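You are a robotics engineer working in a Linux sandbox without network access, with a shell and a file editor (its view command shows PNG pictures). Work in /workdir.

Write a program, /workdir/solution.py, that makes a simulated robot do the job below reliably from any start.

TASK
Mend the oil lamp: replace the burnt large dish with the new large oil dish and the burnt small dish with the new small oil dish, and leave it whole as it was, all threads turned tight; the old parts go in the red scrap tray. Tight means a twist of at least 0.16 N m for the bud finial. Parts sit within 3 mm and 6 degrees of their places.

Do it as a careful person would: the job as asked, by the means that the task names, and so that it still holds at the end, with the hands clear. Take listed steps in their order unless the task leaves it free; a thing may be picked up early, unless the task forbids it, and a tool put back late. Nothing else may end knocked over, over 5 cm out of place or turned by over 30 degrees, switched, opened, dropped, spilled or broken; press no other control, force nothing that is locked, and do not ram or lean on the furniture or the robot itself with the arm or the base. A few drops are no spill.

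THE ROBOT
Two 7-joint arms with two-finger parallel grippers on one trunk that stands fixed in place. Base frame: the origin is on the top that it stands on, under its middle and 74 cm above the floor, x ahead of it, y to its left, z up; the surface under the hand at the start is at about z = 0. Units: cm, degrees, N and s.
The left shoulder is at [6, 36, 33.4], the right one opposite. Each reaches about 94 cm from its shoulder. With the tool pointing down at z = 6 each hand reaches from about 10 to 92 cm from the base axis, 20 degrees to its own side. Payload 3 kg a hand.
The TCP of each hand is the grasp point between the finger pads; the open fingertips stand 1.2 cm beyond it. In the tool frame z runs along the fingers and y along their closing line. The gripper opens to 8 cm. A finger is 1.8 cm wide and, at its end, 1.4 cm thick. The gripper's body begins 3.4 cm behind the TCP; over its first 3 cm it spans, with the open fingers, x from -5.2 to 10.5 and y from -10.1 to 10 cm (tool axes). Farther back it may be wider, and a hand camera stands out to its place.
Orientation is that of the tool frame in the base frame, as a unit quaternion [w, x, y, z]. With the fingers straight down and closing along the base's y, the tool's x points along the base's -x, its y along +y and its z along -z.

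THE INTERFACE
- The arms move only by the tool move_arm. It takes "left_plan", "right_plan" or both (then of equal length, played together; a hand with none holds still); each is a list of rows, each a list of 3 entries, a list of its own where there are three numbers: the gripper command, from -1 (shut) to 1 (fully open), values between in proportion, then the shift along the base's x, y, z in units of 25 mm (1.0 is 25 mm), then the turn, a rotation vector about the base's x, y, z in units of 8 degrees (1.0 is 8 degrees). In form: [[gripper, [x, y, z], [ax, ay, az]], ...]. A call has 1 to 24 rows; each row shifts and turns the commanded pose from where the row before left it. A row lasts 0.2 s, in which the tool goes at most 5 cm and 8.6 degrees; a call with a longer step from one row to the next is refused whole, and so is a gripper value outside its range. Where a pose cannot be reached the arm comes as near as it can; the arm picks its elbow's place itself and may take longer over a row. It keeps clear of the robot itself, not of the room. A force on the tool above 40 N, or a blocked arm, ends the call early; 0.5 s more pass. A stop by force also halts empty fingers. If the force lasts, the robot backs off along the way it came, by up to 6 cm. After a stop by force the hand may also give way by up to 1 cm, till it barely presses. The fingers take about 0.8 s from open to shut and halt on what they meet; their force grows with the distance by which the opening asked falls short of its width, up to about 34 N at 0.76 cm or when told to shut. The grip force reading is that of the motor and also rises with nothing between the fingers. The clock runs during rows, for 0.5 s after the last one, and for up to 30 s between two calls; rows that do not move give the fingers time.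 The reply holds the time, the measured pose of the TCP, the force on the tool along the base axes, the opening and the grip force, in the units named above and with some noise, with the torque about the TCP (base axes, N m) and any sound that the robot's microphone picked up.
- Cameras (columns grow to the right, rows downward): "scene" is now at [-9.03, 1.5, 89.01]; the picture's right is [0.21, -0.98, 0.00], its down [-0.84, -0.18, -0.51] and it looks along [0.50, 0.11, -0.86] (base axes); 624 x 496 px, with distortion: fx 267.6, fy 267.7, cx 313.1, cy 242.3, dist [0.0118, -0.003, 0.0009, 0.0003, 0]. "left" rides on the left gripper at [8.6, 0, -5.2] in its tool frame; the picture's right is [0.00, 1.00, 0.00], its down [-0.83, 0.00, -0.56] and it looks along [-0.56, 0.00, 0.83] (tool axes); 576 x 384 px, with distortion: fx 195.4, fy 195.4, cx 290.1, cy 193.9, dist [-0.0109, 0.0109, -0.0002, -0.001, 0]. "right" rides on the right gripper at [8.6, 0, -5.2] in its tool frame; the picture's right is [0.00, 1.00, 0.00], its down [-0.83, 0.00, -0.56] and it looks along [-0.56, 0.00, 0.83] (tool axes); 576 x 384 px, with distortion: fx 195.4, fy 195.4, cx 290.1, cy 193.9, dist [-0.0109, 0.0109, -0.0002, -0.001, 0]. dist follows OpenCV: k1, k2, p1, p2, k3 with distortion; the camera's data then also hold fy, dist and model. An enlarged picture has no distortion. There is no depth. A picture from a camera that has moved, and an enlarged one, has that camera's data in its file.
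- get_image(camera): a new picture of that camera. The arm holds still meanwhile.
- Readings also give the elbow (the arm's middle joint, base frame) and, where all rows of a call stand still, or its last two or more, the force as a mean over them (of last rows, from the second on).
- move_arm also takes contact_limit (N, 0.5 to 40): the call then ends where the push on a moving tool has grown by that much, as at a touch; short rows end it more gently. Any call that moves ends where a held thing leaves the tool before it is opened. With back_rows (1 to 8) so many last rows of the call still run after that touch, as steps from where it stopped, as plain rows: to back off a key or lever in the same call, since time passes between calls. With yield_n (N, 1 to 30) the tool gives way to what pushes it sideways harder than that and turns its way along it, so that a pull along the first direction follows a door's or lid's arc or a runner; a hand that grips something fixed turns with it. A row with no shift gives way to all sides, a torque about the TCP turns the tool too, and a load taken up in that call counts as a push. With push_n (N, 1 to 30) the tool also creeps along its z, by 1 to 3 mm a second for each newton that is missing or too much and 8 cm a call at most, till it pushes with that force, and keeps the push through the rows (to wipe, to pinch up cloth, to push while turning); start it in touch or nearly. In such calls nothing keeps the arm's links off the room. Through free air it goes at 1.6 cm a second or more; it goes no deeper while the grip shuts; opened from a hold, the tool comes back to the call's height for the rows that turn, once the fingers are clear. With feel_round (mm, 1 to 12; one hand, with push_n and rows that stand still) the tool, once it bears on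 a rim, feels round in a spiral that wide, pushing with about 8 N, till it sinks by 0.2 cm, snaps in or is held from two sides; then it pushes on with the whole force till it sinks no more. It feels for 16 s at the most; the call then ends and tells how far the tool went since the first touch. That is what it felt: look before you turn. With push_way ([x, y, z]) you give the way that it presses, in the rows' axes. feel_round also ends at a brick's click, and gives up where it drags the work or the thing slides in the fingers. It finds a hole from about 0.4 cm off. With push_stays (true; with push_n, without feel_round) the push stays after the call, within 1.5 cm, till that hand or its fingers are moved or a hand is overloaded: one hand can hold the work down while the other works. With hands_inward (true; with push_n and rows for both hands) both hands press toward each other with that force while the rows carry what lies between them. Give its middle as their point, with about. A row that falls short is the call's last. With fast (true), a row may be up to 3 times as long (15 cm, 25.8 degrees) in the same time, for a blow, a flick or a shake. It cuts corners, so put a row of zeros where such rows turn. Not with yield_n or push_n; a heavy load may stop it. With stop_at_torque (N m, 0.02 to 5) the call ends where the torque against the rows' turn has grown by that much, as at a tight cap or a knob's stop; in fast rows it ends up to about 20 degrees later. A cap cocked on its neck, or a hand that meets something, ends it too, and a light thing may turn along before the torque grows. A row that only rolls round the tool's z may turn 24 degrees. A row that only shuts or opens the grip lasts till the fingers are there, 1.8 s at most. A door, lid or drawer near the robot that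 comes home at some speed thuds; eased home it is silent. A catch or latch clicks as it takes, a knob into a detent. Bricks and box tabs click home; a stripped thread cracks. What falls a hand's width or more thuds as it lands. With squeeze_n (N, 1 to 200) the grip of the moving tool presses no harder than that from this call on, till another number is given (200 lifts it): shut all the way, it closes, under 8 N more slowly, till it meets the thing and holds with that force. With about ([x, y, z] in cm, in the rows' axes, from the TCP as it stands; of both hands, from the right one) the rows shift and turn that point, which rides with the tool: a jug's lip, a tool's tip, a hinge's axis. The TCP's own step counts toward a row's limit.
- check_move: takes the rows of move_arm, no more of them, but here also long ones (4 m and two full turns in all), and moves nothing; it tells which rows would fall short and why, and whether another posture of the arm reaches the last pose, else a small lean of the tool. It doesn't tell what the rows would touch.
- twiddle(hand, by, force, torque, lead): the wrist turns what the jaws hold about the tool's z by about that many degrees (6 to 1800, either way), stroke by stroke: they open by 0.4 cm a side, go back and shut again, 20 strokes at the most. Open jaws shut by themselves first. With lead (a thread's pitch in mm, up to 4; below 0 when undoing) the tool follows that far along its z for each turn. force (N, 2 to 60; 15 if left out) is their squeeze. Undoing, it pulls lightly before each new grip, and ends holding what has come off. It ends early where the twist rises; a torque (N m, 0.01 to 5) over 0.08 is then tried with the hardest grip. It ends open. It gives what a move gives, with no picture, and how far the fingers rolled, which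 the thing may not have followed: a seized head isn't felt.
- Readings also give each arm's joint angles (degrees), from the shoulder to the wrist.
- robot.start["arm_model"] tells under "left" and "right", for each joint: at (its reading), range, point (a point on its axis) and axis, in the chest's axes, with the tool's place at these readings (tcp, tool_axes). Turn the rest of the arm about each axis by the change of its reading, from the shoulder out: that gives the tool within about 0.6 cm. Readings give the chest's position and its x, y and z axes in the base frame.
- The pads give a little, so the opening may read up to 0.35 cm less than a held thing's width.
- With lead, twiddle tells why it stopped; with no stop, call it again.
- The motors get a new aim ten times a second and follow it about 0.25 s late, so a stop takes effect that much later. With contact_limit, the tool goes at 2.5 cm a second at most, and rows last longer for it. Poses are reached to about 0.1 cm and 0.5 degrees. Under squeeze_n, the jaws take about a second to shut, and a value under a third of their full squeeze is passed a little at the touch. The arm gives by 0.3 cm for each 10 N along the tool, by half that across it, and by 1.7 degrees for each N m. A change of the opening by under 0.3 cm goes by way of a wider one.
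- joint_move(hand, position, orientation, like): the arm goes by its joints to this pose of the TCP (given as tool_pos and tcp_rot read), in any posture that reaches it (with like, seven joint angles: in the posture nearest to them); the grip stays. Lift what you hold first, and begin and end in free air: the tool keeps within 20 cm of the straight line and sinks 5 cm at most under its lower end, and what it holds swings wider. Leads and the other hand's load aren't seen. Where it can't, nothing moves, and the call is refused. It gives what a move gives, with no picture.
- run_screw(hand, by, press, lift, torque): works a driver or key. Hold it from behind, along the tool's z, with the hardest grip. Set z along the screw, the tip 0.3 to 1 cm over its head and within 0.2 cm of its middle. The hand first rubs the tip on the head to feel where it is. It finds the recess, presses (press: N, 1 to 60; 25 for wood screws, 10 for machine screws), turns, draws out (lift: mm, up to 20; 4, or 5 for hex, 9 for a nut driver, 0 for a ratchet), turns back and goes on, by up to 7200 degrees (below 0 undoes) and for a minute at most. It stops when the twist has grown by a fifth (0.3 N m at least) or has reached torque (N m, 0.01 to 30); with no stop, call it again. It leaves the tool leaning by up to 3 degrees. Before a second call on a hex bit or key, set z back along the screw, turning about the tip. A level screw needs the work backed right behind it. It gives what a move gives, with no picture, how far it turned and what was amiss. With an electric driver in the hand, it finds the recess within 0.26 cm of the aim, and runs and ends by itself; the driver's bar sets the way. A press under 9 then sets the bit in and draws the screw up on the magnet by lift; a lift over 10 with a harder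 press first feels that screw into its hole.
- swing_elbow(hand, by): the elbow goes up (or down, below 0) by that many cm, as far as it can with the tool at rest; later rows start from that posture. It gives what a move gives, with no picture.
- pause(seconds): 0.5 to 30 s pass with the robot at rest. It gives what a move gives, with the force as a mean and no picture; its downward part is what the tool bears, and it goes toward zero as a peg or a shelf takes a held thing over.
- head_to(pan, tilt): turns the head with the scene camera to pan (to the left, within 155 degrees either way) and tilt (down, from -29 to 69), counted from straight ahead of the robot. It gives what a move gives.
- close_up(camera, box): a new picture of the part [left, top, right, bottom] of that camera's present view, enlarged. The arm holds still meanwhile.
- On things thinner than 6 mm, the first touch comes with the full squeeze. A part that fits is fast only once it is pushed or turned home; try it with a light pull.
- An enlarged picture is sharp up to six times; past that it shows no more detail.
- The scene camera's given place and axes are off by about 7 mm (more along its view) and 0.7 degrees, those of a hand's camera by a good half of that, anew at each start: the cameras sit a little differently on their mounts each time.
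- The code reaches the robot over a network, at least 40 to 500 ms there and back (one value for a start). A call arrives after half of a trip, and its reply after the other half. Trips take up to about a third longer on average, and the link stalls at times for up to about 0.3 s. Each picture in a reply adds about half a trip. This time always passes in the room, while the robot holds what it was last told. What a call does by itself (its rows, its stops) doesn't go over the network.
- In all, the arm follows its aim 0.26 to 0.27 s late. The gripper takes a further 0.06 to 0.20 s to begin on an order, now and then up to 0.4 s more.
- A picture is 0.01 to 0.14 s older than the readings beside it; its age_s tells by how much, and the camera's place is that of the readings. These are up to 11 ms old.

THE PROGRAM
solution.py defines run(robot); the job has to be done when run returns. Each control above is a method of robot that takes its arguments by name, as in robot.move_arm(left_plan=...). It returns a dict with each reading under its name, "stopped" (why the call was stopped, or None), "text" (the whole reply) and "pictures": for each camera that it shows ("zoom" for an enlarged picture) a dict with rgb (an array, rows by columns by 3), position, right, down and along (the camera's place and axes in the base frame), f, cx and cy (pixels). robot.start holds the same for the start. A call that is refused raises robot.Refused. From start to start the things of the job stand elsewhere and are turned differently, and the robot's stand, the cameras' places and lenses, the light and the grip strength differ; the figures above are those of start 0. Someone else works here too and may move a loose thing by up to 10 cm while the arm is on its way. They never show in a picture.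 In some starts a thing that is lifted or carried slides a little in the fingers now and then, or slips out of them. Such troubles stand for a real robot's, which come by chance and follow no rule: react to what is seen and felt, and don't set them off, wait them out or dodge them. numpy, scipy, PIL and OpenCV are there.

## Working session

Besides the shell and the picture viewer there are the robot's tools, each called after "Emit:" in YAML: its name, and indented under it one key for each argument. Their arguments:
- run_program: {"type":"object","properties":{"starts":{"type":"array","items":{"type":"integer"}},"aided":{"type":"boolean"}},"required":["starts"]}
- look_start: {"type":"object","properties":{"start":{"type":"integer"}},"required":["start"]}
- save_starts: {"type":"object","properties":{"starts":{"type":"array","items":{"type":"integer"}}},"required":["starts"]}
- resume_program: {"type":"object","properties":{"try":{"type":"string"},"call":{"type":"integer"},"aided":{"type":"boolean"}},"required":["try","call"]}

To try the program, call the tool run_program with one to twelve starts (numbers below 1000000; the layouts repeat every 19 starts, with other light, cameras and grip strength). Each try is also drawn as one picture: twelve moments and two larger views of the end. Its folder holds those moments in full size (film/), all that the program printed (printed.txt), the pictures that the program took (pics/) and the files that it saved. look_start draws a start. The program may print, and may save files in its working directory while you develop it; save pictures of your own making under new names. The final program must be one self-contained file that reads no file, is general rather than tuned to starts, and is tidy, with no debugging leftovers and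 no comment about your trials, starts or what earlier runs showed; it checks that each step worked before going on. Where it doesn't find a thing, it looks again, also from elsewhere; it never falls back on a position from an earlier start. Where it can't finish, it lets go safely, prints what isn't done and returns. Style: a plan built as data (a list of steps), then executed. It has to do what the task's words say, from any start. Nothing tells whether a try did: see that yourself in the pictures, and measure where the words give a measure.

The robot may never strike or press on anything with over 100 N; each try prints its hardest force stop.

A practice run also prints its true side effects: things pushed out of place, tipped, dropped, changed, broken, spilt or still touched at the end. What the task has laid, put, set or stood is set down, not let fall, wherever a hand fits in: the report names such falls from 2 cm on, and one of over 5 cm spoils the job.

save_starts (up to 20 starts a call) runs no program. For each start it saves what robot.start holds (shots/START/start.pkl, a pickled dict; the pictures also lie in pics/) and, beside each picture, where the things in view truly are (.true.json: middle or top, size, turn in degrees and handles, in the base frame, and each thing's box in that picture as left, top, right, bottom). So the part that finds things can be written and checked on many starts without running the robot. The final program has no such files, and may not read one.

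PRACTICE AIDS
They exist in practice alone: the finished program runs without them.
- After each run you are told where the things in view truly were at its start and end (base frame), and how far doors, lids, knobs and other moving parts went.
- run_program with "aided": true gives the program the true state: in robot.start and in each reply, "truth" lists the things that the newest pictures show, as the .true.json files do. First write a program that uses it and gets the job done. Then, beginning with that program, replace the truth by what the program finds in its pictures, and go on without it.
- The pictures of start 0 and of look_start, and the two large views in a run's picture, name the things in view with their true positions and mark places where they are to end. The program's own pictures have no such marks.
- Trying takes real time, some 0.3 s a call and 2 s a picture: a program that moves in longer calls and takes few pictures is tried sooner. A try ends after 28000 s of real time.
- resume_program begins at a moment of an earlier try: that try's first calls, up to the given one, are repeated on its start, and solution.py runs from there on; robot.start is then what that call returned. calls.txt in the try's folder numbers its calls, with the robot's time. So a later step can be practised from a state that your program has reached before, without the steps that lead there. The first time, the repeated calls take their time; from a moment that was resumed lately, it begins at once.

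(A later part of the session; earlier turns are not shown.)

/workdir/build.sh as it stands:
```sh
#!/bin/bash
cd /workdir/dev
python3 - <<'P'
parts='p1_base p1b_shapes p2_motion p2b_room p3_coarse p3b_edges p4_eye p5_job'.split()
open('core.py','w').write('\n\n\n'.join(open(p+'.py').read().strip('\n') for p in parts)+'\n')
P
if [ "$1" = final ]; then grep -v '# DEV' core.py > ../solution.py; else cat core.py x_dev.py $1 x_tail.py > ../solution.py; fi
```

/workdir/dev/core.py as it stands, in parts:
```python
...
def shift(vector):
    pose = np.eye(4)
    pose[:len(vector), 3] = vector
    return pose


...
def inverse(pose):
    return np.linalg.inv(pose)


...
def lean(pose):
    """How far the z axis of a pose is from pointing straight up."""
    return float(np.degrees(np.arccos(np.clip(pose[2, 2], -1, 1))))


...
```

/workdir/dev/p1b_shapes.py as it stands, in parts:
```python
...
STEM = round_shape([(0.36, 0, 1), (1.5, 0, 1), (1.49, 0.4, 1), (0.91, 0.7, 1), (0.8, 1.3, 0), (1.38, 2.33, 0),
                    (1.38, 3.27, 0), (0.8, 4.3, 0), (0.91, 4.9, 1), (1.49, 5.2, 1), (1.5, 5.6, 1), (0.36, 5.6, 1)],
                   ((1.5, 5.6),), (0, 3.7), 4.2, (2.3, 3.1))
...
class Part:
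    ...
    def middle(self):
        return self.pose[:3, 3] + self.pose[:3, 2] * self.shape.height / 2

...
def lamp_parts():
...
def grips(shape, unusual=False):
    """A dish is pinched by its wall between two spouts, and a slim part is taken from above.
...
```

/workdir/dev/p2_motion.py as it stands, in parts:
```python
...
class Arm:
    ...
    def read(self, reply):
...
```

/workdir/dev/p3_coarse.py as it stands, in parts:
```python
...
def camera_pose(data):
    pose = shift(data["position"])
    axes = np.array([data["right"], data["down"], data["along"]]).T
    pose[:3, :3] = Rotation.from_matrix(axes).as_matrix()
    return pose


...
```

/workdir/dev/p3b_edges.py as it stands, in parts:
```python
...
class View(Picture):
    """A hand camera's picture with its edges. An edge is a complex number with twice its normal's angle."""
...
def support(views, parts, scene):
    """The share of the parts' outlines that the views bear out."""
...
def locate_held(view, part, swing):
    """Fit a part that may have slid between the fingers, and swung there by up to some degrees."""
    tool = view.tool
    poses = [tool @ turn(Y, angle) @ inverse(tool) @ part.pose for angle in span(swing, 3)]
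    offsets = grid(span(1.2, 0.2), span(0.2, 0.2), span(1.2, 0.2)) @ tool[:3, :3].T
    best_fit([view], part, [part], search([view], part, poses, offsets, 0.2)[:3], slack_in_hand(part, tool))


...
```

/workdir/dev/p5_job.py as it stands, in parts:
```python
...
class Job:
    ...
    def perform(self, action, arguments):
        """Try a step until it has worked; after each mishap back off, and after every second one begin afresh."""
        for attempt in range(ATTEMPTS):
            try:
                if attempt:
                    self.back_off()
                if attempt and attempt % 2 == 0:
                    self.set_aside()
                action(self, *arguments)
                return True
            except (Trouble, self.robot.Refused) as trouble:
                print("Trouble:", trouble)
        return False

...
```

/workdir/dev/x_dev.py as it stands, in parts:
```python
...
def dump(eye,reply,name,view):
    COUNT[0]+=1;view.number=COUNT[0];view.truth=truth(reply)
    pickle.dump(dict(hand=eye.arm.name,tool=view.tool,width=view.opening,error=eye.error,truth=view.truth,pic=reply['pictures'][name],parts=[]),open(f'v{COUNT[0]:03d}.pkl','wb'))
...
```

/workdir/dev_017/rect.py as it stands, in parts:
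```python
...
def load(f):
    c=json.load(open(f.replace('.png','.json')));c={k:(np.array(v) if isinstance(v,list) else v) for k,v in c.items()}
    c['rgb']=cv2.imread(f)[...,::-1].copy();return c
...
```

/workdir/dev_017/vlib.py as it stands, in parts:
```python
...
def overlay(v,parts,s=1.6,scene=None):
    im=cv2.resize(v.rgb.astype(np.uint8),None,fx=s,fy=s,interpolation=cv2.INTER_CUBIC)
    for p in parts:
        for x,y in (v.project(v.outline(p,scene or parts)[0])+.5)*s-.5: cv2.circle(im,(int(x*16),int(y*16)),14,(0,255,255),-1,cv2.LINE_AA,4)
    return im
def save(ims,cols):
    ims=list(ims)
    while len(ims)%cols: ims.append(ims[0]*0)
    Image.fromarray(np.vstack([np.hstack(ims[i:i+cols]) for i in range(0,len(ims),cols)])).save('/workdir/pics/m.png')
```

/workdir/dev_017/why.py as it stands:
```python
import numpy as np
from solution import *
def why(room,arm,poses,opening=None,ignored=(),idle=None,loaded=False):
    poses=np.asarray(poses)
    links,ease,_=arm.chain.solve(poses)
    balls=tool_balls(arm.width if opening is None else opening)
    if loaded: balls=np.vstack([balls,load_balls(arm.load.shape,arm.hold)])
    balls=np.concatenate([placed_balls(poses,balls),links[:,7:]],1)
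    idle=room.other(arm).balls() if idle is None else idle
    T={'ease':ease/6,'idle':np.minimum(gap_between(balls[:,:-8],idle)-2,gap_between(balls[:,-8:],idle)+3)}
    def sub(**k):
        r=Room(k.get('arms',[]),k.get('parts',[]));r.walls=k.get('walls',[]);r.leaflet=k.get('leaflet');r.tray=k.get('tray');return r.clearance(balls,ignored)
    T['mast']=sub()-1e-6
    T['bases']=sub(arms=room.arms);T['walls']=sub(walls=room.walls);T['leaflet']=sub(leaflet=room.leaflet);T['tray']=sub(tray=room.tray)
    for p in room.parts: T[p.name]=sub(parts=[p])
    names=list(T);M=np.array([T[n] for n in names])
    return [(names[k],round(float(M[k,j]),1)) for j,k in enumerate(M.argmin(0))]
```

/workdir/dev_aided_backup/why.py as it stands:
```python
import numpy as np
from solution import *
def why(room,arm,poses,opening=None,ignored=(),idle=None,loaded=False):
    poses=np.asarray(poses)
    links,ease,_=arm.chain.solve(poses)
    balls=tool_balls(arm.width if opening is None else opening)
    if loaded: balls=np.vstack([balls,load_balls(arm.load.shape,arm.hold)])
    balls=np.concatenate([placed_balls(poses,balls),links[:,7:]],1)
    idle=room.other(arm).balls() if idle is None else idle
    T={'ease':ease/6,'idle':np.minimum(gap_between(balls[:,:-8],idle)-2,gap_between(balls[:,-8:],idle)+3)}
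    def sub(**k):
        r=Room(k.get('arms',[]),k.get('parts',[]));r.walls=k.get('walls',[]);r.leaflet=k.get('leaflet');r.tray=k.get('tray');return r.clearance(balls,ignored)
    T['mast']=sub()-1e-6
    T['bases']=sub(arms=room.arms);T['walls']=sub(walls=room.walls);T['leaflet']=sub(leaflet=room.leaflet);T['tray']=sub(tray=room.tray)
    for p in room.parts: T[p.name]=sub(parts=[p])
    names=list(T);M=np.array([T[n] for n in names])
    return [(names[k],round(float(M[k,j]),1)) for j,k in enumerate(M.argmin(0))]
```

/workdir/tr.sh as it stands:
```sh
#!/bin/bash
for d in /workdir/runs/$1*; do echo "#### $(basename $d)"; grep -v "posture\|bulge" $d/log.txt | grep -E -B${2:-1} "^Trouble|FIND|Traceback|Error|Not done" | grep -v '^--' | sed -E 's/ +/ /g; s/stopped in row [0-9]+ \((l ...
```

View /workdir/runs/034_start1004/film.png

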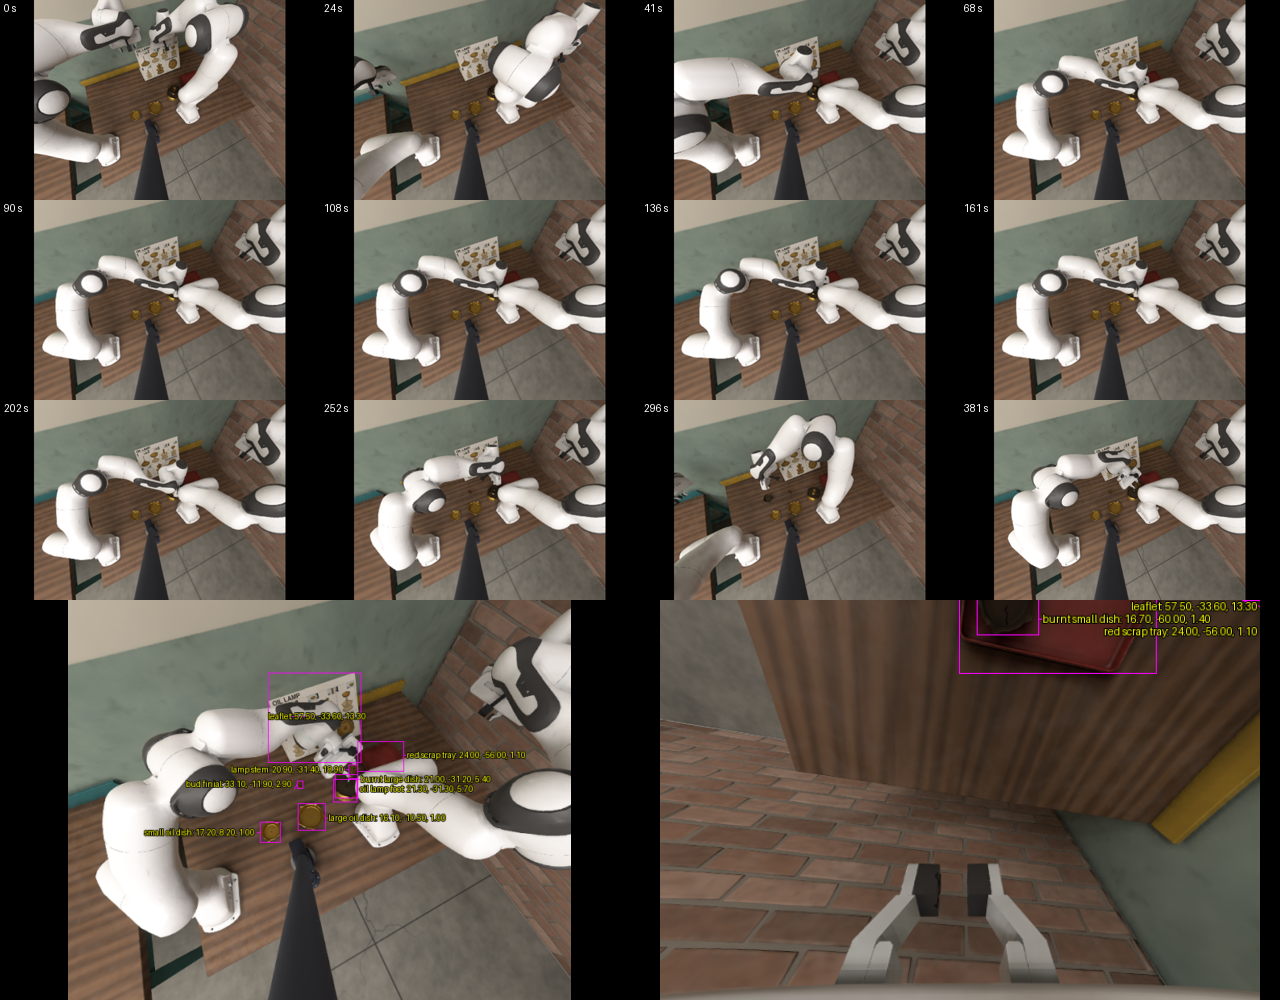

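```bash
cd /workdir && cp solution.py dev/final_v1.py && ls runs/034_start1004 runs/034_start1004/pics | head -80; tail -30 runs/034_start1004/calls.txt | cut -c1-200; cat dev/mock.py; grep -v "^   v\|^   lower\|^      " runs/033_start54/log.txt | cut -c1-170 | head -70
```

```text
runs/034_start1004:
calls.txt
film
film.png
pics
printed.txt
solution.py

runs/034_start1004/pics:
000_left.json
000_left.png
000_right.json
000_right.png
000_scene.json
000_scene.png
002_left.json
002_left.png
004_right.json
004_right.png
009_scene.json
009_scene.png
015_right.json
015_right.png
033_zoom.json
033_zoom.png
036_zoom.json
036_zoom.png
042_zoom.json
042_zoom.png
047_zoom.json
047_zoom.png
050_zoom.json
050_zoom.png
190_zoom.json
190_zoom.png
198_zoom.json
198_zoom.png
204_zoom.json
204_zoom.png
209_zoom.json
209_zoom.png
215_zoom.json
215_zoom.png
219_zoom.json
219_zoom.png
224_zoom.json
224_zoom.png
240_zoom.json
240_zoom.png
246_zoom.json
246_zoom.png
252_right.json
252_right.png
254_zoom.json
254_zoom.png
259_zoom.json
259_zoom.png
260_right.json
260_right.png
275_zoom.json
275_zoom.png
284_zoom.json
284_zoom.png
216 317.8 s close_up
217 318.8 s move_arm
218 322.2 s move_arm
219 323.2 s move_arm
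220 325.0 s move_arm
221 325.1 s close_up
222 325.5 s get_image
223 346.2 s move_arm
224 348.5 s move_arm
225 350.9 s move_arm
226 352.2 s joint_move
227 353.8 s move_arm
228 355.4 s joint_move
229 357.0 s joint_move
230 358.4 s joint_move
231 361.1 s move_arm
232 363.5 s move_arm
233 364.8 s joint_move
234 367.0 s move_arm
235 367.1 s close_up
236 369.1 s move_arm
237 370.9 s move_arm
238 372.0 s move_arm
239 373.0 s move_arm
240 374.1 s move_arm
241 375.1 s move_arm
242 376.6 s move_arm
243 379.2 s move_arm
244 379.3 s close_up
245 381.4 s move_arm
import sys,pickle,json,time,io,contextlib,traceback
sys.path.insert(0,'.')
import os;os.environ['MOCK']='1'
import solution as S
from solution import *
class Mock:
    Refused=KeyboardInterrupt
    def __init__(s,i):
        s.start=pickle.load(open(f'shots/{i}/start.pkl','rb'));s.mock={}
        for c in ('scene','left','right'):
            for t in json.load(open(f'shots/{i}/pics/000_{c}.true.json'))['things']: s.mock[t['name']]=t
        if 'lamp stem' not in s.mock:
            f=s.mock['oil lamp foot'];s.mock['lamp stem']=dict(name='lamp stem',centre=[*f['centre'][:2],7.5],yaw=0,foot_top_z=[4.7,10.3])
        s.t=0
        import glob
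        s.real=[f for d in sorted(glob.glob(f'runs/0[1-9][0-9]_start{i}')) if d[5:8]>'016' for f in sorted(glob.glob(d+'/pics/0*_scene.png'))[1:2]]
    def get_image(s,camera):
        if camera=='scene' and s.real:
            from PIL import Image
            j=json.load(open(s.real[0][:-3]+'json'));j['rgb']=np.array(Image.open(s.real[0]).convert('RGB'));return {'pictures':{camera:j}}
        return {'pictures':{camera:s.start['pictures'][camera]}}
def setup(i,jitter=0):
    R=Mock(i);J=Job(R);R.low=9;rng=np.random.default_rng(jitter)
    def follow(arm,poses,**o):
        for a,b in zip([arm.aim]+poses,poses):
            d,w=difference(a,b);assert length(d)<=5 and length(w)<24
        if len(poses)>3 and 'contact_limit' not in o: R.low=min(R.low,arm.chain.solve(np.array(poses))[1].min())
        R.t+=.2*len(poses)+.7*np.ceil(len(poses)/24);arm.aim=arm.pose=poses[-1];arm.angles=arm.chain.solve(arm.pose[None])[2][0]
        arm.width=arm.opening or (5.6 if arm.width==7 else np.mean(R.cur.shape.thickness) if arm.load is None else arm.width)
    def face(arm,way=None): arm.angles=arm.chain.solve(arm.aim[None],way)[2][0]
    S.Arm.take_posture=face;S.Arm.follow=follow;S.show=S.dump=S.report=lambda *a:None
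    S.Job.lower=lambda s,arm,h,push,fine=0:arm.go(raised(arm.aim,h+(.1 if fine else .35)-arm.aim[2,3]),.3)
    S.Job.tighten=lambda s:s.move('finial','lamp')
    def true(parts):
        for p in parts:
            if not p.measured: p.pose=hub(R.mock[NAMES[p.name]])
            p.measured=True
    S.Job.look=lambda s,arm,p:true([p])
    S.Eye.close=lambda *a:None;S.Eye.align=lambda *a:True;S.Eye.measure_load=lambda *a:None;S.Job.approach_tray=lambda s,arm:s.travel_to(arm,raised(s.choose_target(arm,'tray'),12)@inverse(arm.hold));S.Job.check_in_tray=S.Job.overview_of=lambda *a:None;S.Eye.wide=lambda s:type('P',(),dict(sort_colours=lambda *a:0))();S.Job.finial_rise=lambda *a:0
    S.camera_error=lambda v,p,w:true(p) or np.eye(4);S.support=lambda *a:1
    b0=J.robot_balls()
    if not R.real: J.robot_balls=lambda:b0
    S.spot_pattern=(lambda p,pat,y=(0,),a=None:(1,hub(R.mock['large oil dish'])) if abs(pat[0][0][0,0]-LARGE_DISH.rim+.9)<.01 and pat[0][1]=='brass' else spot_pattern(p,pat,y,a)) if i%19==0 else spot_pattern
    sp=S.spot_pattern;S.spot_pattern=lambda p,pat,*a:(lambda r:(r[0]+.4*(pat[0][1]=="red"),r[1]))(sp(p,pat,*a))
    return R,J
def step(R,J,title,act,args):
    R.cur=J.parts[args[0] if args else 'finial'];buf=io.StringIO();fail=''
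    try:
        with contextlib.redirect_stdout(buf): getattr(J,act.__name__)(*args)
    except Trouble as e: fail=f' FAIL {title}: {e}'
    L=[];[L.append(l) for l in buf.getvalue().split('\n') if l and l[0]!=' ' and l.rsplit(' ',1)[0] not in [x.rsplit(' ',1)[0] for x in L]]
    return ','.join(l.replace(R.cur.name+' ','').replace(' None','').replace('right','R').replace('left','L').replace(' lamp','').replace(' tray','').replace(' table','') for l in L),fail
def run_one(i):
    R,J=setup(i);out=f'{i}:'
    for st in PLAN[:-1]:
        o,fail=step(R,J,*st);out+='|'+o+fail
        if fail: break
    t=R.mock['leaflet'];L=J.room.leaflet
    if L is not None: out+=f" leaf {length(L[:2,3]-t['centre'][:2]):.1f}/{wrap(bearing(L[:3,0])-t['yaw']-90):.0f} side {J.room.walls[1][1]:.0f}"
    print(out.replace('|||||',''),f'T={R.t:.0f} e{R.low:.0f}',flush=True)
if __name__=='__main__':
    for i in (map(int,sys.argv[1:]) if sys.argv[1:] else range(19)): run_one(i)
== see how the hand cameras sit 0.0 0.0
   pads left [-0.2   0.17  0.24] 0.88
   pads right [-0.12 -0.1   0.5 ] 0.9
== find the lamp, the new dishes and the tray 1.0 2.0
   spot leaflet 0.93 [ 59.61 -32.61] 1 True
   spot tray 0.42 [ 27.   -54.53] 85 True
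   posture right 19.2 [ 27. -59.  37.] [  -8.  -54.  -32.  152.  -26.   79. -113.] -> [ -48.  -45.    0.  153.    0.   72. -138.] None
   spot tray 1.0 [ 24.08 -56.27] 90 False
   spot lamp 0.82 [ 23.6 -30.6] 0 True
   spot new large dish 1.0 [ 18.36 -10.27] 0 True
   spot new small dish 1.0 [19.58  8.27] 0 True
   posture right 32.6 [ 20. -75.  36.] [-88. -24.  16. 138.   8.  65.  -6.] -> [ -3. -46. -55. 136. -37.  77.  31.] -2.9132856630410373
   posture left 43.0 [ 27. -26.  23.] [ 52.  26.  22.  99. -11.  56.  76.] -> [ 71.  25.   0. 100.  -0.  55.  69.] None
   posture left 54.9 [ 29. -35.  21.] [ 59.  46.  19.  70. -15.  67. -64.] -> [ 72.  44.   0.  71.  -0.  65. -71.] None
   camera left [ 0.1   0.02 -0.03] [ 0.03 -0.49  0.34] [0.82, 0.86, 0.85, 0.85]
== unscrew the finial 63.6 37.5
   posture right 37.5 [ 20. -75.  36.] [ -5. -44. -54. 137. -36.  76.  30.] -> [-70. -24.   0. 139.  -0.  64.  -0.] None
   posture right 71.7 [ 13. -77.  36.] [-74. -24.  -5. 139.  -3.  65.   2.] -> [ -3. -58. -59. 135. -47.  86.  39.] -2.755411242133487
   undo 0.01 F [-1.1 -3.8 -0.4] w 2.46 
   undo 0.03 F [-1.   5.6  4. ] w 2.43 
   undo 0.06 F [-0.6  0.1  0.3] w 2.43 
   undo 0.08 F [ 1.4 -2.2  1. ] w 2.39 
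   undo 0.11 F [0.4 3.6 0.6] w 2.43 
   undo 0.13 F [ 0.1 -0.1  0.1] w 2.4 
   undo 0.16 F [-1.   1.   0.5] w 2.42 
   undo 0.18 F [ 0.4 -0.9  1.2] w 2.38 
   undo 0.21 F [-0.4  0.8  2. ] w 2.41 
   undo 0.23 F [-2.2  3.9  3.2] w 2.42 
   undo 0.26 F [-1.3 -2.5  1.2] w 2.42 
   undo 0.28 F [-1.3  2.4 -0.1] w 2.44 
   undo 0.31 F [-1.3 -2.  -0.1] w 2.42 
   undo 0.33 F [1.  3.4 1.3] w 2.42 
   undo 0.36 F [0.2 4.  0.5] w 2.43 
   undo 0.38 F [-0.5  0.6  0.8] w 2.45 
   undo 0.41 F [0.7 0.7 2.5] w 2.44 
   undo 0.43 F [0.4 1.8 1. ] w 2.4 
   undo 0.46 F [-0.4 -1.4  0.2] w 2.42 
   undo 0.48 F [ 1.3 -1.  -0.2] w 2.43 
   undo 0.51 F [0.4 1.  0.4] w 2.4 
   STOP left 217.3 stopped in row 4 (left hand): the force on the tool changed by as much as was asked; the commanded pose now lies on the row's line, as far along as the
   undo 0.53 F [-1.   5.4  1.8] w 2.4 
   STOP left 225.5 stopped in row 3 (left hand): the force on the tool changed by as much as was asked; the commanded pose now lies on the row's line, as far along as the
   undo 0.56 F [1.3 0.6 0.5] w 2.44 
   STOP left 234.2 stopped in row 3 (left hand): the force on the tool changed by as much as was asked; the commanded pose now lies on the row's line, as far along as the
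   undo 0.58 F [-0.2  1.8 -0.3] w 2.42 
   STOP left 241.5 stopped in row 3 (left hand): the force on the tool changed by as much as was asked; the commanded pose now lies on the row's line, as far along as the
   undo 0.61 F [0.8 0.2 0. ] w 2.41 
   STOP left 250.6 stopped in row 4 (left hand): the force on the tool changed by as much as was asked; the commanded pose now lies on the row's line, as far along as the
   undo 0.63 F [1.2 2.9 0.4] w 2.44 
== stand the finial aside 261.2 76.2
   posture left 261.2 [ 21. -31.  19.] [ 32.  52.  60.  90. -48.  67. -14.] -> [ 77.  33.   0.  93.  -0.  54. -40.] None
   posture left 264.6 [ 23. -28.  18.] [ 26.  49.  61.  97. -48.  64. -15.] -> [ 75.  29.   0. 100.  -0.  50. -43.] None
   STOP left 274.0 stopped in row 13 (left hand): the force on the tool changed by as much as was asked; the commanded pose now lies on the row's line, as far along as th
== put the burnt small dish in the tray 276.9 76.2
burnt small dish left table [39.  3.  0.] 1.81
   posture left 276.9 [ 33. -12.   8.] [ 40.  26.  19. 127. -17.  29. -44.] -> [ 61.  24.   0. 127.   0.  28. -57.] None
   at grip F [-0.3  0.7  0. ] w 1.33 
   STOP left 312.6 stopped in row 13 (left hand): the force on the tool changed by as much as was asked; the commanded pose now lies on the row's line, as far along as th
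burnt small dish right tray None 1.86
   posture right 76.2 [ 13. -77.  36.] [ -5. -55. -59. 135. -45.  84.  38.] -> [-80. -24.   0. 139.  -0.  65.  -0.] None
   posture right 333.0 [ 36. -28.  21.] [-16. -26.  29. 159.  22.  59. -38.] -> [ 12. -23.   0. 160.   9.  56. -27.] None
   at grip F [-0.6  0.   1.2] w 1.32 
   posture right 352.1 [ 41. -53.  17.] [-11.  -4. -21. 148.  20.  51. -60.] -> [-32.  -4.   0. 148.  22.  51. -62.] None
   tray 0 [ 0.08 -0.27] 0 -> 0.68 [ 0.08 -0.27] 0
   STOP right 363.1 stopped in row 13 (right hand): the force on the tool changed by as much as was asked; the commanded pose now lies on the row's line, as far along as 
   in tray burnt small dish -1.0 -1.0 1.0
== stand the stem aside 323.2 366.0
stem left table [39.  3.  0.] 2.12
   posture right 386.9 [ 23. -68.  23.] [-45. -18. -20. 151.   2.  58. -28.] -> [-64. -17.   0. 151.   8.  58. -33.] None
   posture right 391.6 [ 13. -77.  36.] [-77. -24.  -2. 139.  -1.  65.   1.] -> [ -3. -58. -59. 135. -47.  86.  39.] -2.970701328032341
```

View /workdir/runs/034_start1004/pics/284_zoom.png

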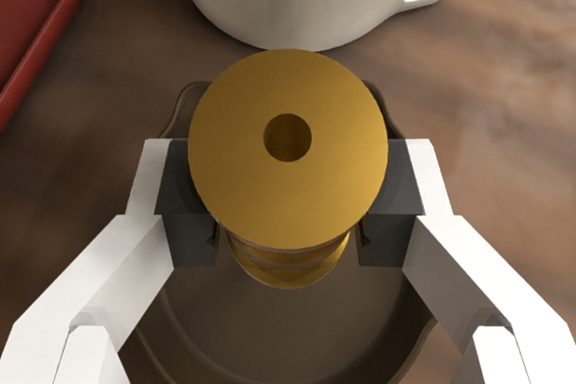

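```bash
cd /workdir/dev && python3 - <<'E'
s=open('p5_job.py').read()
a='''                print("Trouble:", trouble)
'''
assert s.count(a)==1
open('p5_job.py','w').write(s.replace(a,a+"                dump_state(self)  # DEV\n"))
open('x_dev.py','a').write('''STATES=[0]
def dump_state(J):
    STATES[0]+=1
    if STATES[0]>6: return
    pickle.dump(dict(parts=[(p.name,p.place,p.pose,p.measured) for p in J.room.parts],walls=J.room.walls,leaflet=J.room.leaflet,tray=J.room.tray,spots=J.spots,spouts=J.spouts,
      arms=[dict(pose=a.pose,aim=a.aim,angles=a.angles,width=a.width,opening=a.opening,load=a.load and a.load.name,hold=a.hold,grasp=a.grasp and (a.grasp.poses,a.grasp.opening,a.grasp.thickness),shunned=a.shunned,error=J.eyes[a].error,cal=J.eyes[a].calibrated) for a in J.arms]),open(f'state{STATES[0]}.pkl','wb'))
''')
E
cd .. && ./build.sh
```

```text
(no output)
```

Emit:
run_program:
  starts: [1004,1001]
  aided: true

```text
start 1004: the program ran to its end; ended at 1007 s after 657 calls; force stops 0; side effects: none; picture: runs/035_start1004/film.png
truly, at the start (base frame, cm): oil lamp foot middle [21.3, -31.3, 5.7], turned -107.0 degrees; large oil dish middle [16.1, -10.5, 1.0], turned -29.0 degrees; small oil dish middle [17.2, 8.2, 1.0], turned -49.0 degrees; bud finial middle [21.3, -31.3, 13.5], turned -107.0 degrees; burnt large dish middle [21.0, -31.2, 5.4], turned -107.0 degrees; burnt small dish middle [21.1, -31.2, 11.3], turned -107.0 degrees; leaflet middle [57.5, -33.6, 13.3], turned -89.0 degrees
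truly, at the end (base frame, cm): oil lamp foot middle [21.3, -31.2, 5.7], turned -107.0 degrees; large oil dish middle [21.1, -31.5, 5.4], turned -36.0 degrees; lamp stem middle [21.3, -31.2, 7.5], turned -164.0 degrees; small oil dish middle [21.1, -31.4, 11.3], turned -35.0 degrees; bud finial middle [21.3, -31.2, 13.5], turned -110.0 degrees; burnt large dish middle [18.5, -56.3, 1.4], turned -156.0 degrees; burnt small dish middle [30.7, -56.0, 1.4], turned -171.0 degrees; red scrap tray middle [24.0, -56.0, 1.1], turned -90.0 degrees
1 troubles / The lamp is mended.

start 1001: the program ran to its end; ended at 518 s after 341 calls; force stops 0; side effects: none; picture: runs/035_start1001/film.png
truly, at the start (base frame, cm): oil lamp foot middle [39.7, -9.9, 5.7], turned -14.0 degrees; large oil dish middle [20.0, -15.9, 1.0], turned -46.0 degrees; lamp stem middle [39.7, -9.9, 7.5], turned -14.0 degrees; small oil dish middle [16.7, 12.2, 1.0], turned -98.0 degrees; bud finial middle [39.7, -9.9, 13.5], turned -14.0 degrees; burnt large dish middle [39.6, -10.2, 5.4], turned -14.0 degrees; burnt small dish middle [39.7, -10.1, 11.3], turned -14.0 degrees; scrap top [56.6, -36.8, 0.4], turned -45.0 degrees; leaflet middle [55.9, 4.9, 13.3], turned -46.0 degrees; red scrap tray middle [56.6, -36.8, 1.1], turned -45.0 degrees
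truly, at the end (base frame, cm): oil lamp foot middle [39.7, -9.9, 5.7], turned -14.0 degrees; large oil dish middle [39.6, -9.6, 5.4], turned -158.0 degrees; lamp stem middle [39.7, -9.8, 7.5], turned -134.0 degrees; small oil dish middle [39.5, -9.9, 11.3], turned -85.0 degrees; bud finial middle [39.7, -9.9, 13.5], turned 162.0 degrees; burnt large dish middle [59.5, -33.4, 1.4], turned -71.0 degrees; burnt small dish middle [49.1, -38.7, 1.4], turned 3.0 degrees; scrap top [56.6, -36.8, 0.4], turned -45.0 degrees; leaflet middle [55.9, 4.9, 13.3], turned -46.0 degrees
0 troubles / The lamp is mended.
```

```bash
cd /workdir && cat dev/vlib.py | head -40; cat runs/034_start1004/pics/284_zoom.json; echo; cat runs/034_start1004/pics/275_zoom.json; echo; cat runs/034_start1004/pics/204_zoom.json; echo; head -50 runs/034_start1004/calls.txt | tr '\n' ';'; ./tr.sh 035;  grep -v "^   v\|^   lower\|^      \|undo\|STOP\|  do " runs/035_start1004/log.txt | cut -c1-170 | head -90
```

```text
import pickle,glob,sys,time,re,os
from PIL import Image
for f in 'p1_base p1b_shapes p2_motion p2b_room p3_coarse p3b_edges p4_eye x_common'.split(): exec(compile(open(f'/workdir/dev/{f}.py').read(),f,'exec'))
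def load(run,n,err=True):
    d=pickle.load(open(f'/workdir/runs/{run}/v{int(n):03d}.pkl','rb'))
    tool=d['tool'] if 'tool' in d else camera_pose(d['pic'])@inverse(d['given'])
    v=View(d['pic'],tool,d['width']);v.d=d;v.truth=d['truth']
    if err and 'error' in d: v.pose=v.pose@d['error']
    P={p.name:p for p in lamp_parts()};parts=[]
    f=f'/workdir/runs/{run}/f{int(n):03d}.pkl'
    for name,place,pose in (pickle.load(open(f,'rb')) if os.path.exists(f) else d['parts']):
        p=P[name];p.place=place;p.pose=pose;parts.append(p)
    return v,parts
def overlay(v,parts,s=1.6,scene=None):
    im=cv2.resize(v.rgb.astype(np.uint8),None,fx=s,fy=s,interpolation=cv2.INTER_CUBIC)
    for p in parts:
        for x,y in (v.project(v.outline(p,scene or parts)[0])+.5)*s-.5: cv2.circle(im,(int(x*16),int(y*16)),14,(0,255,255),-1,cv2.LINE_AA,4)
    return im
def save(ims,cols):
    ims=list(ims)
    while len(ims)%cols: ims.append(ims[0]*0)
    Image.fromarray(np.vstack([np.hstack(ims[i:i+cols]) for i in range(0,len(ims),cols)])).save('/workdir/pics/m.png')
{"position": [21.95, -30.97, 26.49], "right": [-0.3426, 0.9395, 0.002], "down": [0.8256, 0.3021, -0.4766], "along": [-0.4483, -0.1615, -0.8792], "f": 508.7, "cx": 279.8, "cy": -29.0, "age_s": 0.027}
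{"position": [22.42, -30.89, 26.64], "right": [-0.3453, 0.9385, 0.0006], "down": [0.8305, 0.3059, -0.4653], "along": [-0.4369, -0.1602, -0.8851], "f": 415.8, "cx": 283.3, "cy": -21.3, "age_s": 0.04}
{"position": [37.09, -4.22, 13.22], "right": [0.8885, -0.4588, -0.001], "down": [-0.3761, -0.7296, 0.5712], "along": [-0.2628, -0.5072, -0.8208], "f": 688.7, "cx": 275.3, "cy": 96.0, "age_s": 0.039}
1 1.0 s move_arm;2 1.1 s get_image;3 2.0 s move_arm;4 2.1 s get_image;5 4.8 s move_arm;6 7.5 s move_arm;7 9.5 s move_arm;8 9.6 s get_image;9 15.3 s move_arm;10 16.6 s joint_move;11 18.0 s joint_move;12 19.1 s move_arm;13 19.2 s get_image;14 23.6 s move_arm;15 25.9 s move_arm;16 26.9 s move_arm;17 28.7 s joint_move;18 30.4 s joint_move;19 31.9 s joint_move;20 33.3 s joint_move;21 35.6 s move_arm;22 37.2 s joint_move;23 39.6 s move_arm;24 40.9 s joint_move;25 41.7 s move_arm;26 42.6 s move_arm;27 42.7 s close_up;28 44.8 s move_arm;29 45.6 s move_arm;30 45.8 s close_up;31 48.1 s move_arm;32 50.4 s move_arm;33 51.8 s move_arm;34 52.6 s move_arm;35 52.8 s close_up;36 55.1 s move_arm;37 56.3 s move_arm;38 57.2 s move_arm;39 57.3 s close_up;40 62.3 s move_arm;41 62.4 s close_up;42 64.0 s move_arm;43 66.4 s move_arm;44 67.2 s move_arm;45 68.1 s move_arm;46 69.1 s move_arm;47 71.5 s move_arm;48 73.3 s move_arm;49 74.8 s move_arm;50 76.0 s move_arm;#### 035_start1001
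#### 035_start1004
 lower 0.55 F [-0.1 -0.1 -1.1] w 2.44 : the force on the tool changed 
Trouble: the finial does not go all the way down
== see how the hand cameras sit 0.0 0.0
   pads left [-0.1  -0.32 -0.35] 0.9
   pads right [ 0.49  0.17 -0.05] 0.83
== find the lamp, the new dishes and the tray 0.9 2.0
   spot leaflet 0.97 [ 57.27 -33.61] -2 True
   spot tray 0.52 [ 24.69 -56.44] 89 True
   posture right 17.4 [ 21. -59.  37.] [-18. -64. -29. 156. -26.  85. -59.] -> [-57. -55.   0. 158.   0.  77. -87.] None
   spot tray 1.0 [ 23.8  -56.16] 90 False
   spot lamp 0.86 [ 21.6 -31.2] 0 True
   spot new large dish 1.0 [ 16.35 -10.35] 0 True
   spot new small dish 1.0 [17.85  8.58] 0 True
   posture right 29.8 [ 13. -77.  36.] [-89. -24.   8. 139.   3.  64.  -3.] -> [ -3. -58. -59. 135. -47.  86.  39.] -2.8740607871068526
   posture left 11.0 [42. 36. 36.] [ 19. -37. -17. 148. -11.  68.   9.] -> [ -0. -35.   0. 148.   0.  67.   0.] None
   posture left 38.4 [32.  8. 32.] [ 19. -31.  27. 149.  15.  61.  25.] -> [ 47. -28.   0. 149.   0.  59.  37.] None
   posture left 42.5 [ 23. -20.  27.] [ 55.  10.  20. 115.  -4.  55.  76.] -> [ 74.  10.   0. 115.  -0.  55.  74.] None
   camera left [-0.01  0.06 -0.02] [ 0.35 -0.05 -0.15] [0.83, 0.85, 0.84, 0.85]
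== unscrew the finial 60.0 34.7
== stand the finial aside 235.9 34.7
   posture left 235.9 [ 21. -31.  19.] [ 32.  53.  62.  90. -50.  68. -14.] -> [ 77.  33.   0.  93.  -0.  54. -40.] None
   posture left 239.1 [ 23. -28.  18.] [ 24.  52.  64.  97. -51.  65. -14.] -> [ 75.  29.   0. 100.  -0.  50. -43.] None
== put the burnt small dish in the tray 251.3 34.7
burnt small dish left table [36.  9.  0.] 1.81
   posture left 251.3 [ 33. -12.   8.] [ 39.  26.  20. 128. -16.  28. -46.] -> [ 60.  24.   0. 128.   2.  27. -59.] None
   at grip F [ 0.2 -0.5 -0.1] w 1.31 
burnt small dish right tray None 1.86
   posture right 34.7 [ 13. -77.  36.] [ -5. -55. -59. 135. -45.  84.  38.] -> [-80. -24.   0. 139.  -0.  64.   0.] None
   posture right 309.0 [ 44. -29.  22.] [-26. -12.  34. 147.  15.  58. -26.] -> [  8. -10.   0. 147.   7.  57. -20.] None
   posture right 315.7 [40.  3. 14.] [ 27.  18.  18. 126.  18.  49. -37.] -> [ 44.  18.   0. 125.  25.  51. -42.] None
   at grip F [-0.1  0.4 -0.6] w 1.31 
   posture right 332.7 [ 44. -46.  17.] [  6.  -5. -26. 150.  19.  48. -55.] -> [-20.  -4.   0. 149.  21.  49. -57.] None
   tray 0 [-0.2  -0.16] 0 -> 0.69 [-0.2  -0.16] 0
   posture right 336.6 [ 30. -61.  15.] [-34.  -5. -18. 153.  17.  52. -62.] -> [-52.  -5.   0. 154.  19.  52. -63.] None
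   in tray burnt small dish -1.0 -1.0 1.0
== stand the stem aside 298.1 347.9
stem left table [42.  0.  0.] 2.09
   posture right 372.4 [ 13. -77.  36.] [-66. -24. -12. 139.  -6.  65.   5.] -> [ -3. -58. -59. 135. -47.  86.  39.] -2.754223504047477
   posture left 381.8 [ 26. -11.  21.] [ 36.  13.  18. 125.  45.  66.  32.] -> [ 53.  12.   0. 124.  48.  69.  30.] None
   at grip F [1.6 0.7 1.7] w 4.24 
== put the burnt large dish in the tray 409.8 376.7
burnt large dish left table [36. 18.  0.] 2.1
   at grip F [0.  0.6 0.3] w 1.35 
burnt large dish right tray None 1.86
   posture right 376.7 [ 13. -77.  36.] [ -5. -56. -59. 135. -45.  84.  38.] -> [-80. -24.   0. 139.   0.  65.  -0.] None
   posture right 464.4 [ 44. -28.  23.] [-25. -14.  35. 146.  13.  60. -28.] -> [ 11. -12.   0. 146.   4.  58. -20.] None
   at grip F [-0.8 -0.1  0.1] w 1.32 
   posture right 483.0 [42. 18.  7.] [ 37.  45.  18.  94.   8.  55. -38.] -> [ 52.  43.   0.  93.  23.  58. -47.] None
   posture right 490.6 [ 45. -36.  21.] [ 21.  -8. -25. 145.  10.  58. -69.] -> [ -4.  -8.   0. 145.  14.  59. -72.] None
   posture right 495.4 [ 30. -61.  21.] [-26. -13. -23. 149.   0.  64. -79.] -> [-49. -12.   0. 149.   5.  64. -83.] None
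   tray 0 [-0.2  -0.16] 0 -> 0.52 [-0.4  -0.53] 2
   in tray burnt large dish -1.0 -1.0 1.0
== fit the new large dish 453.5 508.0
new large dish left lamp None 1.86
   posture right 515.0 [ 13. -77.  36.] [-72. -24.  -7. 139.  -3.  65.   3.] -> [ -3. -58. -59. 135. -47.  86.  39.] -2.7988029253389612
   posture left 527.8 [21. -8. 10.] [ 37.  15.  30. 142.  33.  30. -31.] -> [ 67.  13.   0. 141.  45.  34. -38.] None
new large dish right table [36. 18.  0.] 1.25
   posture left 543.1 [54. 35. 31.] [ 36.  -8. -34. 127.  -1.  67.   3.] -> [  1.  -7.   0. 127.   4.  67.  -1.] None
   posture right 519.5 [ 13. -77.  36.] [ -5. -55. -59. 135. -45.  84.  38.] -> [-80. -24.   0. 139.  -0.  65.  -0.] None
   posture right 559.9 [ 44. -43.  25.] [-34. -20.  28. 150.  -1.  53. -33.] -> [ -7. -18.   0. 150. -11.  55. -25.] None
   posture right 566.4 [20. -6. 13.] [ 32.  -2.  31. 153.   8.  52. -82.] -> [ 63.  -2.   0. 153.   7.  51. -82.] None
   at grip F [0.4 0.8 0.2] w 1.26 
new large dish left lamp None 1.86
   posture right 598.5 [ 40. -54.  29.] [ -1. -27. -23. 150. -21.  59.  -9.] -> [-25. -25.   0. 151.  -9.  56. -19.] None
   posture right 603.1 [ 19. -74.  35.] [-51. -28. -17. 144. -10.  63.   3.] -> [-70. -27.   0. 144.  -1.  62.  -4.] None
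   posture right 606.7 [ 13. -77.  36.] [-75. -23.  -5. 138.  -2.  65.   2.] -> [ -3. -58. -59. 135. -47.  86.  39.] -2.7988029253389612
   at grip F [-0.6  0.2 -1.1] w 1.31 
== fit the stem 662.0 611.2
stem left lamp None 1.56
   at grip F [-0.3  0.3  0.7] w 4.2 
== fit the new small dish 712.4 611.2
new small dish left lamp None 1.86
   posture left 712.4 [ 21. -31.  17.] [ 32.  54.  59.  90. -50.  66. -38.] -> [ 77.  34.   0.  93.  -0.  52. -64.] None
   posture left 714.5 [ 21. -27.  17.] [ 24.  51.  63. 100. -49.  64. -35.] -> [ 76.  29.   0. 103.   3.  50. -64.] None
   posture left 717.3 [ 21. -19.  16.] [ 24.  29.  51. 120. -23.  48. -46.] -> [ 73.  19.   0. 120.   8.  47. -67.] None
   at grip F [ 0.5  0.3 -0.5] w 1.27 
== screw the finial on tight 748.4 611.2
finial left lamp None 2.19
   at grip F [0.  0.1 0.2] w 3.63 
Trouble: the finial does not go all the way down
   posture left 787.6 [ 21. -31.  19.] [ 33.  50.  57.  91. -45.  64. -58.] -> [ 77.  33.   0.  93.   1.  53. -82.] None
   posture left 788.8 [ 21. -31.  19.] [ 33.  50.  57.  91. -45.  64. -58.] -> [ 77.  33.   0.  93.   1.  53. -83.] None
   posture left 802.9 [ 21. -31.  19.] [  30.   55.   64.   89.  -50.   69. -104.] -> [  77.   33.    0.   92.    1.   55. -131.] None
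   posture left 804.7 [ 21. -31.  19.] [  30.   54.   64.   90.  -51.   69. -104.] -> [  77.   33.    0.   93.   -0.   55. -130.] None
head pan, tilt: [-25.6, 66.6]
fingers rolled: 11.0
strokes: 2
stopped: the twist at the wrist rose to the torque asked for
== check the tray and draw the hands back 979.0 611.2
   posture left 979.0 [ 21. -31.  19.] [ 29.  57.  67.  89. -55.  72. -82.] -> [  77.   33.    0.   93.   -0.   55. -111.] None
   posture left 980.8 [ 22. -29.  20.] [ 23.  55.  69.  96. -55.  70. -76.] -> [  76.   28.    0.   99.   -0.   53. -106.] None
   posture left 984.9 [ 24. -23.  21.] [ 50.  22.  26. 111. -12.  50. -89.] -> [ 73.  19.   0. 111.  -0.  50. -97.] None
```

Emit:
save_starts:
  starts: [1004]

```text
shots/1004: start.pkl, pics/000_scene.true.json, pics/000_right.true.json, pics/000_left.true.json
```

```bash
cd /workdir && cat dev/x_common.py | head -20; grep -n "stem" runs/035_start1004/log.txt runs/033_start54/log.txt | cut -c1-200; cat > /tmp/h.py <<'E'
exec(open('/workdir/dev/vlib.py').read())
import json
np.set_printoptions(suppress=True,precision=2,linewidth=200)
st=pickle.load(open('/workdir/shots/1004/start.pkl','rb'))
w,x,y,z=st['left_tcp_rot'];T=shift(st['left_tool_pos']);T[:3,:3]=Rotation.from_quat([x,y,z,w]).as_matrix()
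mount=inverse(T)@camera_pose(st['pictures']['left'])
S=pickle.load(open('/workdir/runs/035_start1004/state1.pkl','rb'))
j=json.load(open('/workdir/runs/034_start1004/pics/284_zoom.json'));j['rgb']=np.array(Image.open('/workdir/runs/034_start1004/pics/284_zoom.png').convert('RGB'))
tool=camera_pose(j)@inverse(mount);print(tool, lean(tool))
v=View(j,tool,2.7);v.pose=v.pose@S['arms'][0]['error']
p=lamp_parts()[2]
for g in grips(STEM,True)[2:4]:
    p.pose=tool@inverse(g.poses[0])
    if lean(p.pose)<10: break
print(p.pose[:3,3],lean(p.pose),support([v],[p],[p]));a=overlay(v,[p])
locate_held(v,p,12);print(p.pose[:3,3],p.middle(),lean(p.pose),support([v],[p],[p]),inverse(p.pose)@tool)
save([a,overlay(v,[p])],2)
E
OPENBLAS_NUM_THREADS=1 python3 /tmp/h.py
```

```text
np.set_printoptions(suppress=True,precision=2,linewidth=200)
def truth(r): return {t['name']:t for t in r['truth']}
def brief(r,*names):
    t=truth(r);print('   TRUE',{k:(v['centre'],v['yaw'],v['tilt']) for k,v in t.items() if 'centre' in v and any(n in k for n in names)})
def hub(t):
    k=.33 if 'large' in t['name'] else .22 if 'small' in t['name'] else 0
    c=np.array(t['centre'])-ring(k,0,t['yaw']-90);c[2]=t['foot_top_z'][0];return upright(c,t['yaw']-90)
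def show(A,tag='',st=None):
    d,w=difference(A.aim,A.pose)
    print(tag,A.pose[:3,3],'err',d,w.round(1),'F',A.force,'M',A.moment,'w',A.width,A.angles.round().astype(int),(st or '')[:70])
def rimg(r,h,az,side,tilt=25):
    return turn(Z,az)@shift([r,0,h])@turn(Y,tilt)@turn(Z,90*side)@FINGERS_DOWN
def sweep(A,goal):
    s0,s1=A.chain.spin(A.aim),A.chain.spin(goal)
    a=A.aim@turn(Z,s0);b=goal@turn(Z,s1);d,w=difference(a,b)
    n=int(max(length(d)/4,(length(w)+abs(s1-s0))/8))+1
    P=[nudged(a,d*k/n,w*k/n)@turn(Z,-(s0+(s1-s0)*k/n)) for k in range(1,n+1)]
    e=A.chain.solve(np.array(P))[1]
    assert e[2:].min(initial=0)>-8,e
    st=A.follow(P+[goal]);assert not st,st
runs/035_start1004/log.txt:102:== stand the stem aside 298.1 347.9
runs/035_start1004/log.txt:103:stem left table [42.  0.  0.] 2.09
runs/035_start1004/log.txt:110:   v22 stem lamp sup 0.84 0.92 err [-0.02  0.07  0.  ] lean 0.0/0
runs/035_start1004/log.txt:112:   v23 stem hand sup 0.96 0.96 err [-0.    0.05 -0.02] lean 2.9/3
runs/035_start1004/log.txt:113:   v24 stem hand sup 0.97 0.97 err [-0.07  0.02  0.04] lean 0.5/1
runs/035_start1004/log.txt:116:   v25 stem table sup 0.96 0.96 err [-0.01 -0.04  0.  ] lean 0.0/0
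runs/035_start1004/log.txt:208:== fit the stem 662.0 611.2
runs/035_start1004/log.txt:209:stem left lamp None 1.56
runs/035_start1004/log.txt:210:   v47 stem table sup 0.94 0.94 err [ 0.07 -0.03  0.  ] lean 0.0/0
runs/035_start1004/log.txt:212:   v48 stem hand sup 0.94 0.94 err [ 0.1  -0.06 -0.04] lean 0.4/0
runs/035_start1004/log.txt:214:   v50 stem hand sup 0.92 0.92 err [-0.02 -0.06 -0.01] lean 0.2/0
runs/035_start1004/log.txt:215:   v51 stem hand sup 0.84 0.84 err [-0.03 -0.07 -0.01] lean 0.3/0
runs/035_start1004/log.txt:219:   v52 stem lamp sup 0.89 0.90 err [-0.02 -0.02  0.  ] lean 0.0/0
runs/035_start1004/log.txt:231:   v55 stem lamp sup 0.88 0.90 err [-0.04  0.03  0.  ] lean 0.0/0
runs/033_start54/log.txt:105:== stand the stem aside 323.2 366.0
runs/033_start54/log.txt:106:stem left table [39.  3.  0.] 2.12
runs/033_start54/log.txt:113:   v22 stem lamp sup 0.82 0.93 err [ 0.02 -0.03  0.  ] lean 0.0/0
runs/033_start54/log.txt:115:   v23 stem hand sup 0.97 0.97 err [-0.01 -0.04  0.01] lean 0.8/1
runs/033_start54/log.txt:118:   v24 stem hand sup 0.97 0.97 err [-0.05 -0.09  0.04] lean 0.3/0
runs/033_start54/log.txt:121:   v25 stem table sup 0.96 0.96 err [-0.02 -0.02 -0.  ] lean 0.0/0
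runs/033_start54/log.txt:211:== fit the stem 674.0 631.0
runs/033_start54/log.txt:212:stem left lamp None 0.87
runs/033_start54/log.txt:213:   v47 stem table sup 0.94 0.94 err [ 0.04  0.03 -0.  ] lean 0.0/0
runs/033_start54/log.txt:215:   v48 stem hand sup 0.94 0.94 err [ 0.09  0.01 -0.03] lean 0.2/0
runs/033_start54/log.txt:217:   v50 stem hand sup 0.92 0.92 err [ 0.01 -0.06 -0.05] lean 0.2/0
runs/033_start54/log.txt:218:   v51 stem hand sup 0.84 0.84 err [ 0.01 -0.07 -0.06] lean 0.1/0
runs/033_start54/log.txt:221:   v52 stem lamp sup 0.88 0.90 err [ 0.   -0.01  0.  ] lean 0.0/0
runs/033_start54/log.txt:235:   v56 stem lamp sup 0.89 0.90 err [-0.   -0.02  0.  ] lean 0.0/0
[[ -0.43  -0.34  -0.83  21.29]
 [ -0.16   0.94  -0.3  -31.15]
 [  0.89   0.    -0.46  16.41]
 [  0.     0.     0.     1.  ]] 117.47674347351051
[ 20.84 -31.31  13.46] 0.5459749481613919 0.09198593985292532
[ 21.16 -31.16  13.48] [ 20.82 -31.33  16.25] 7.833199323922281 0.9277620696824022 [[-0.34  0.   -0.94  0.52]
 [ 0.01  1.   -0.    0.  ]
 [ 0.94 -0.01 -0.34  2.88]
 [ 0.    0.    0.    1.  ]]
```

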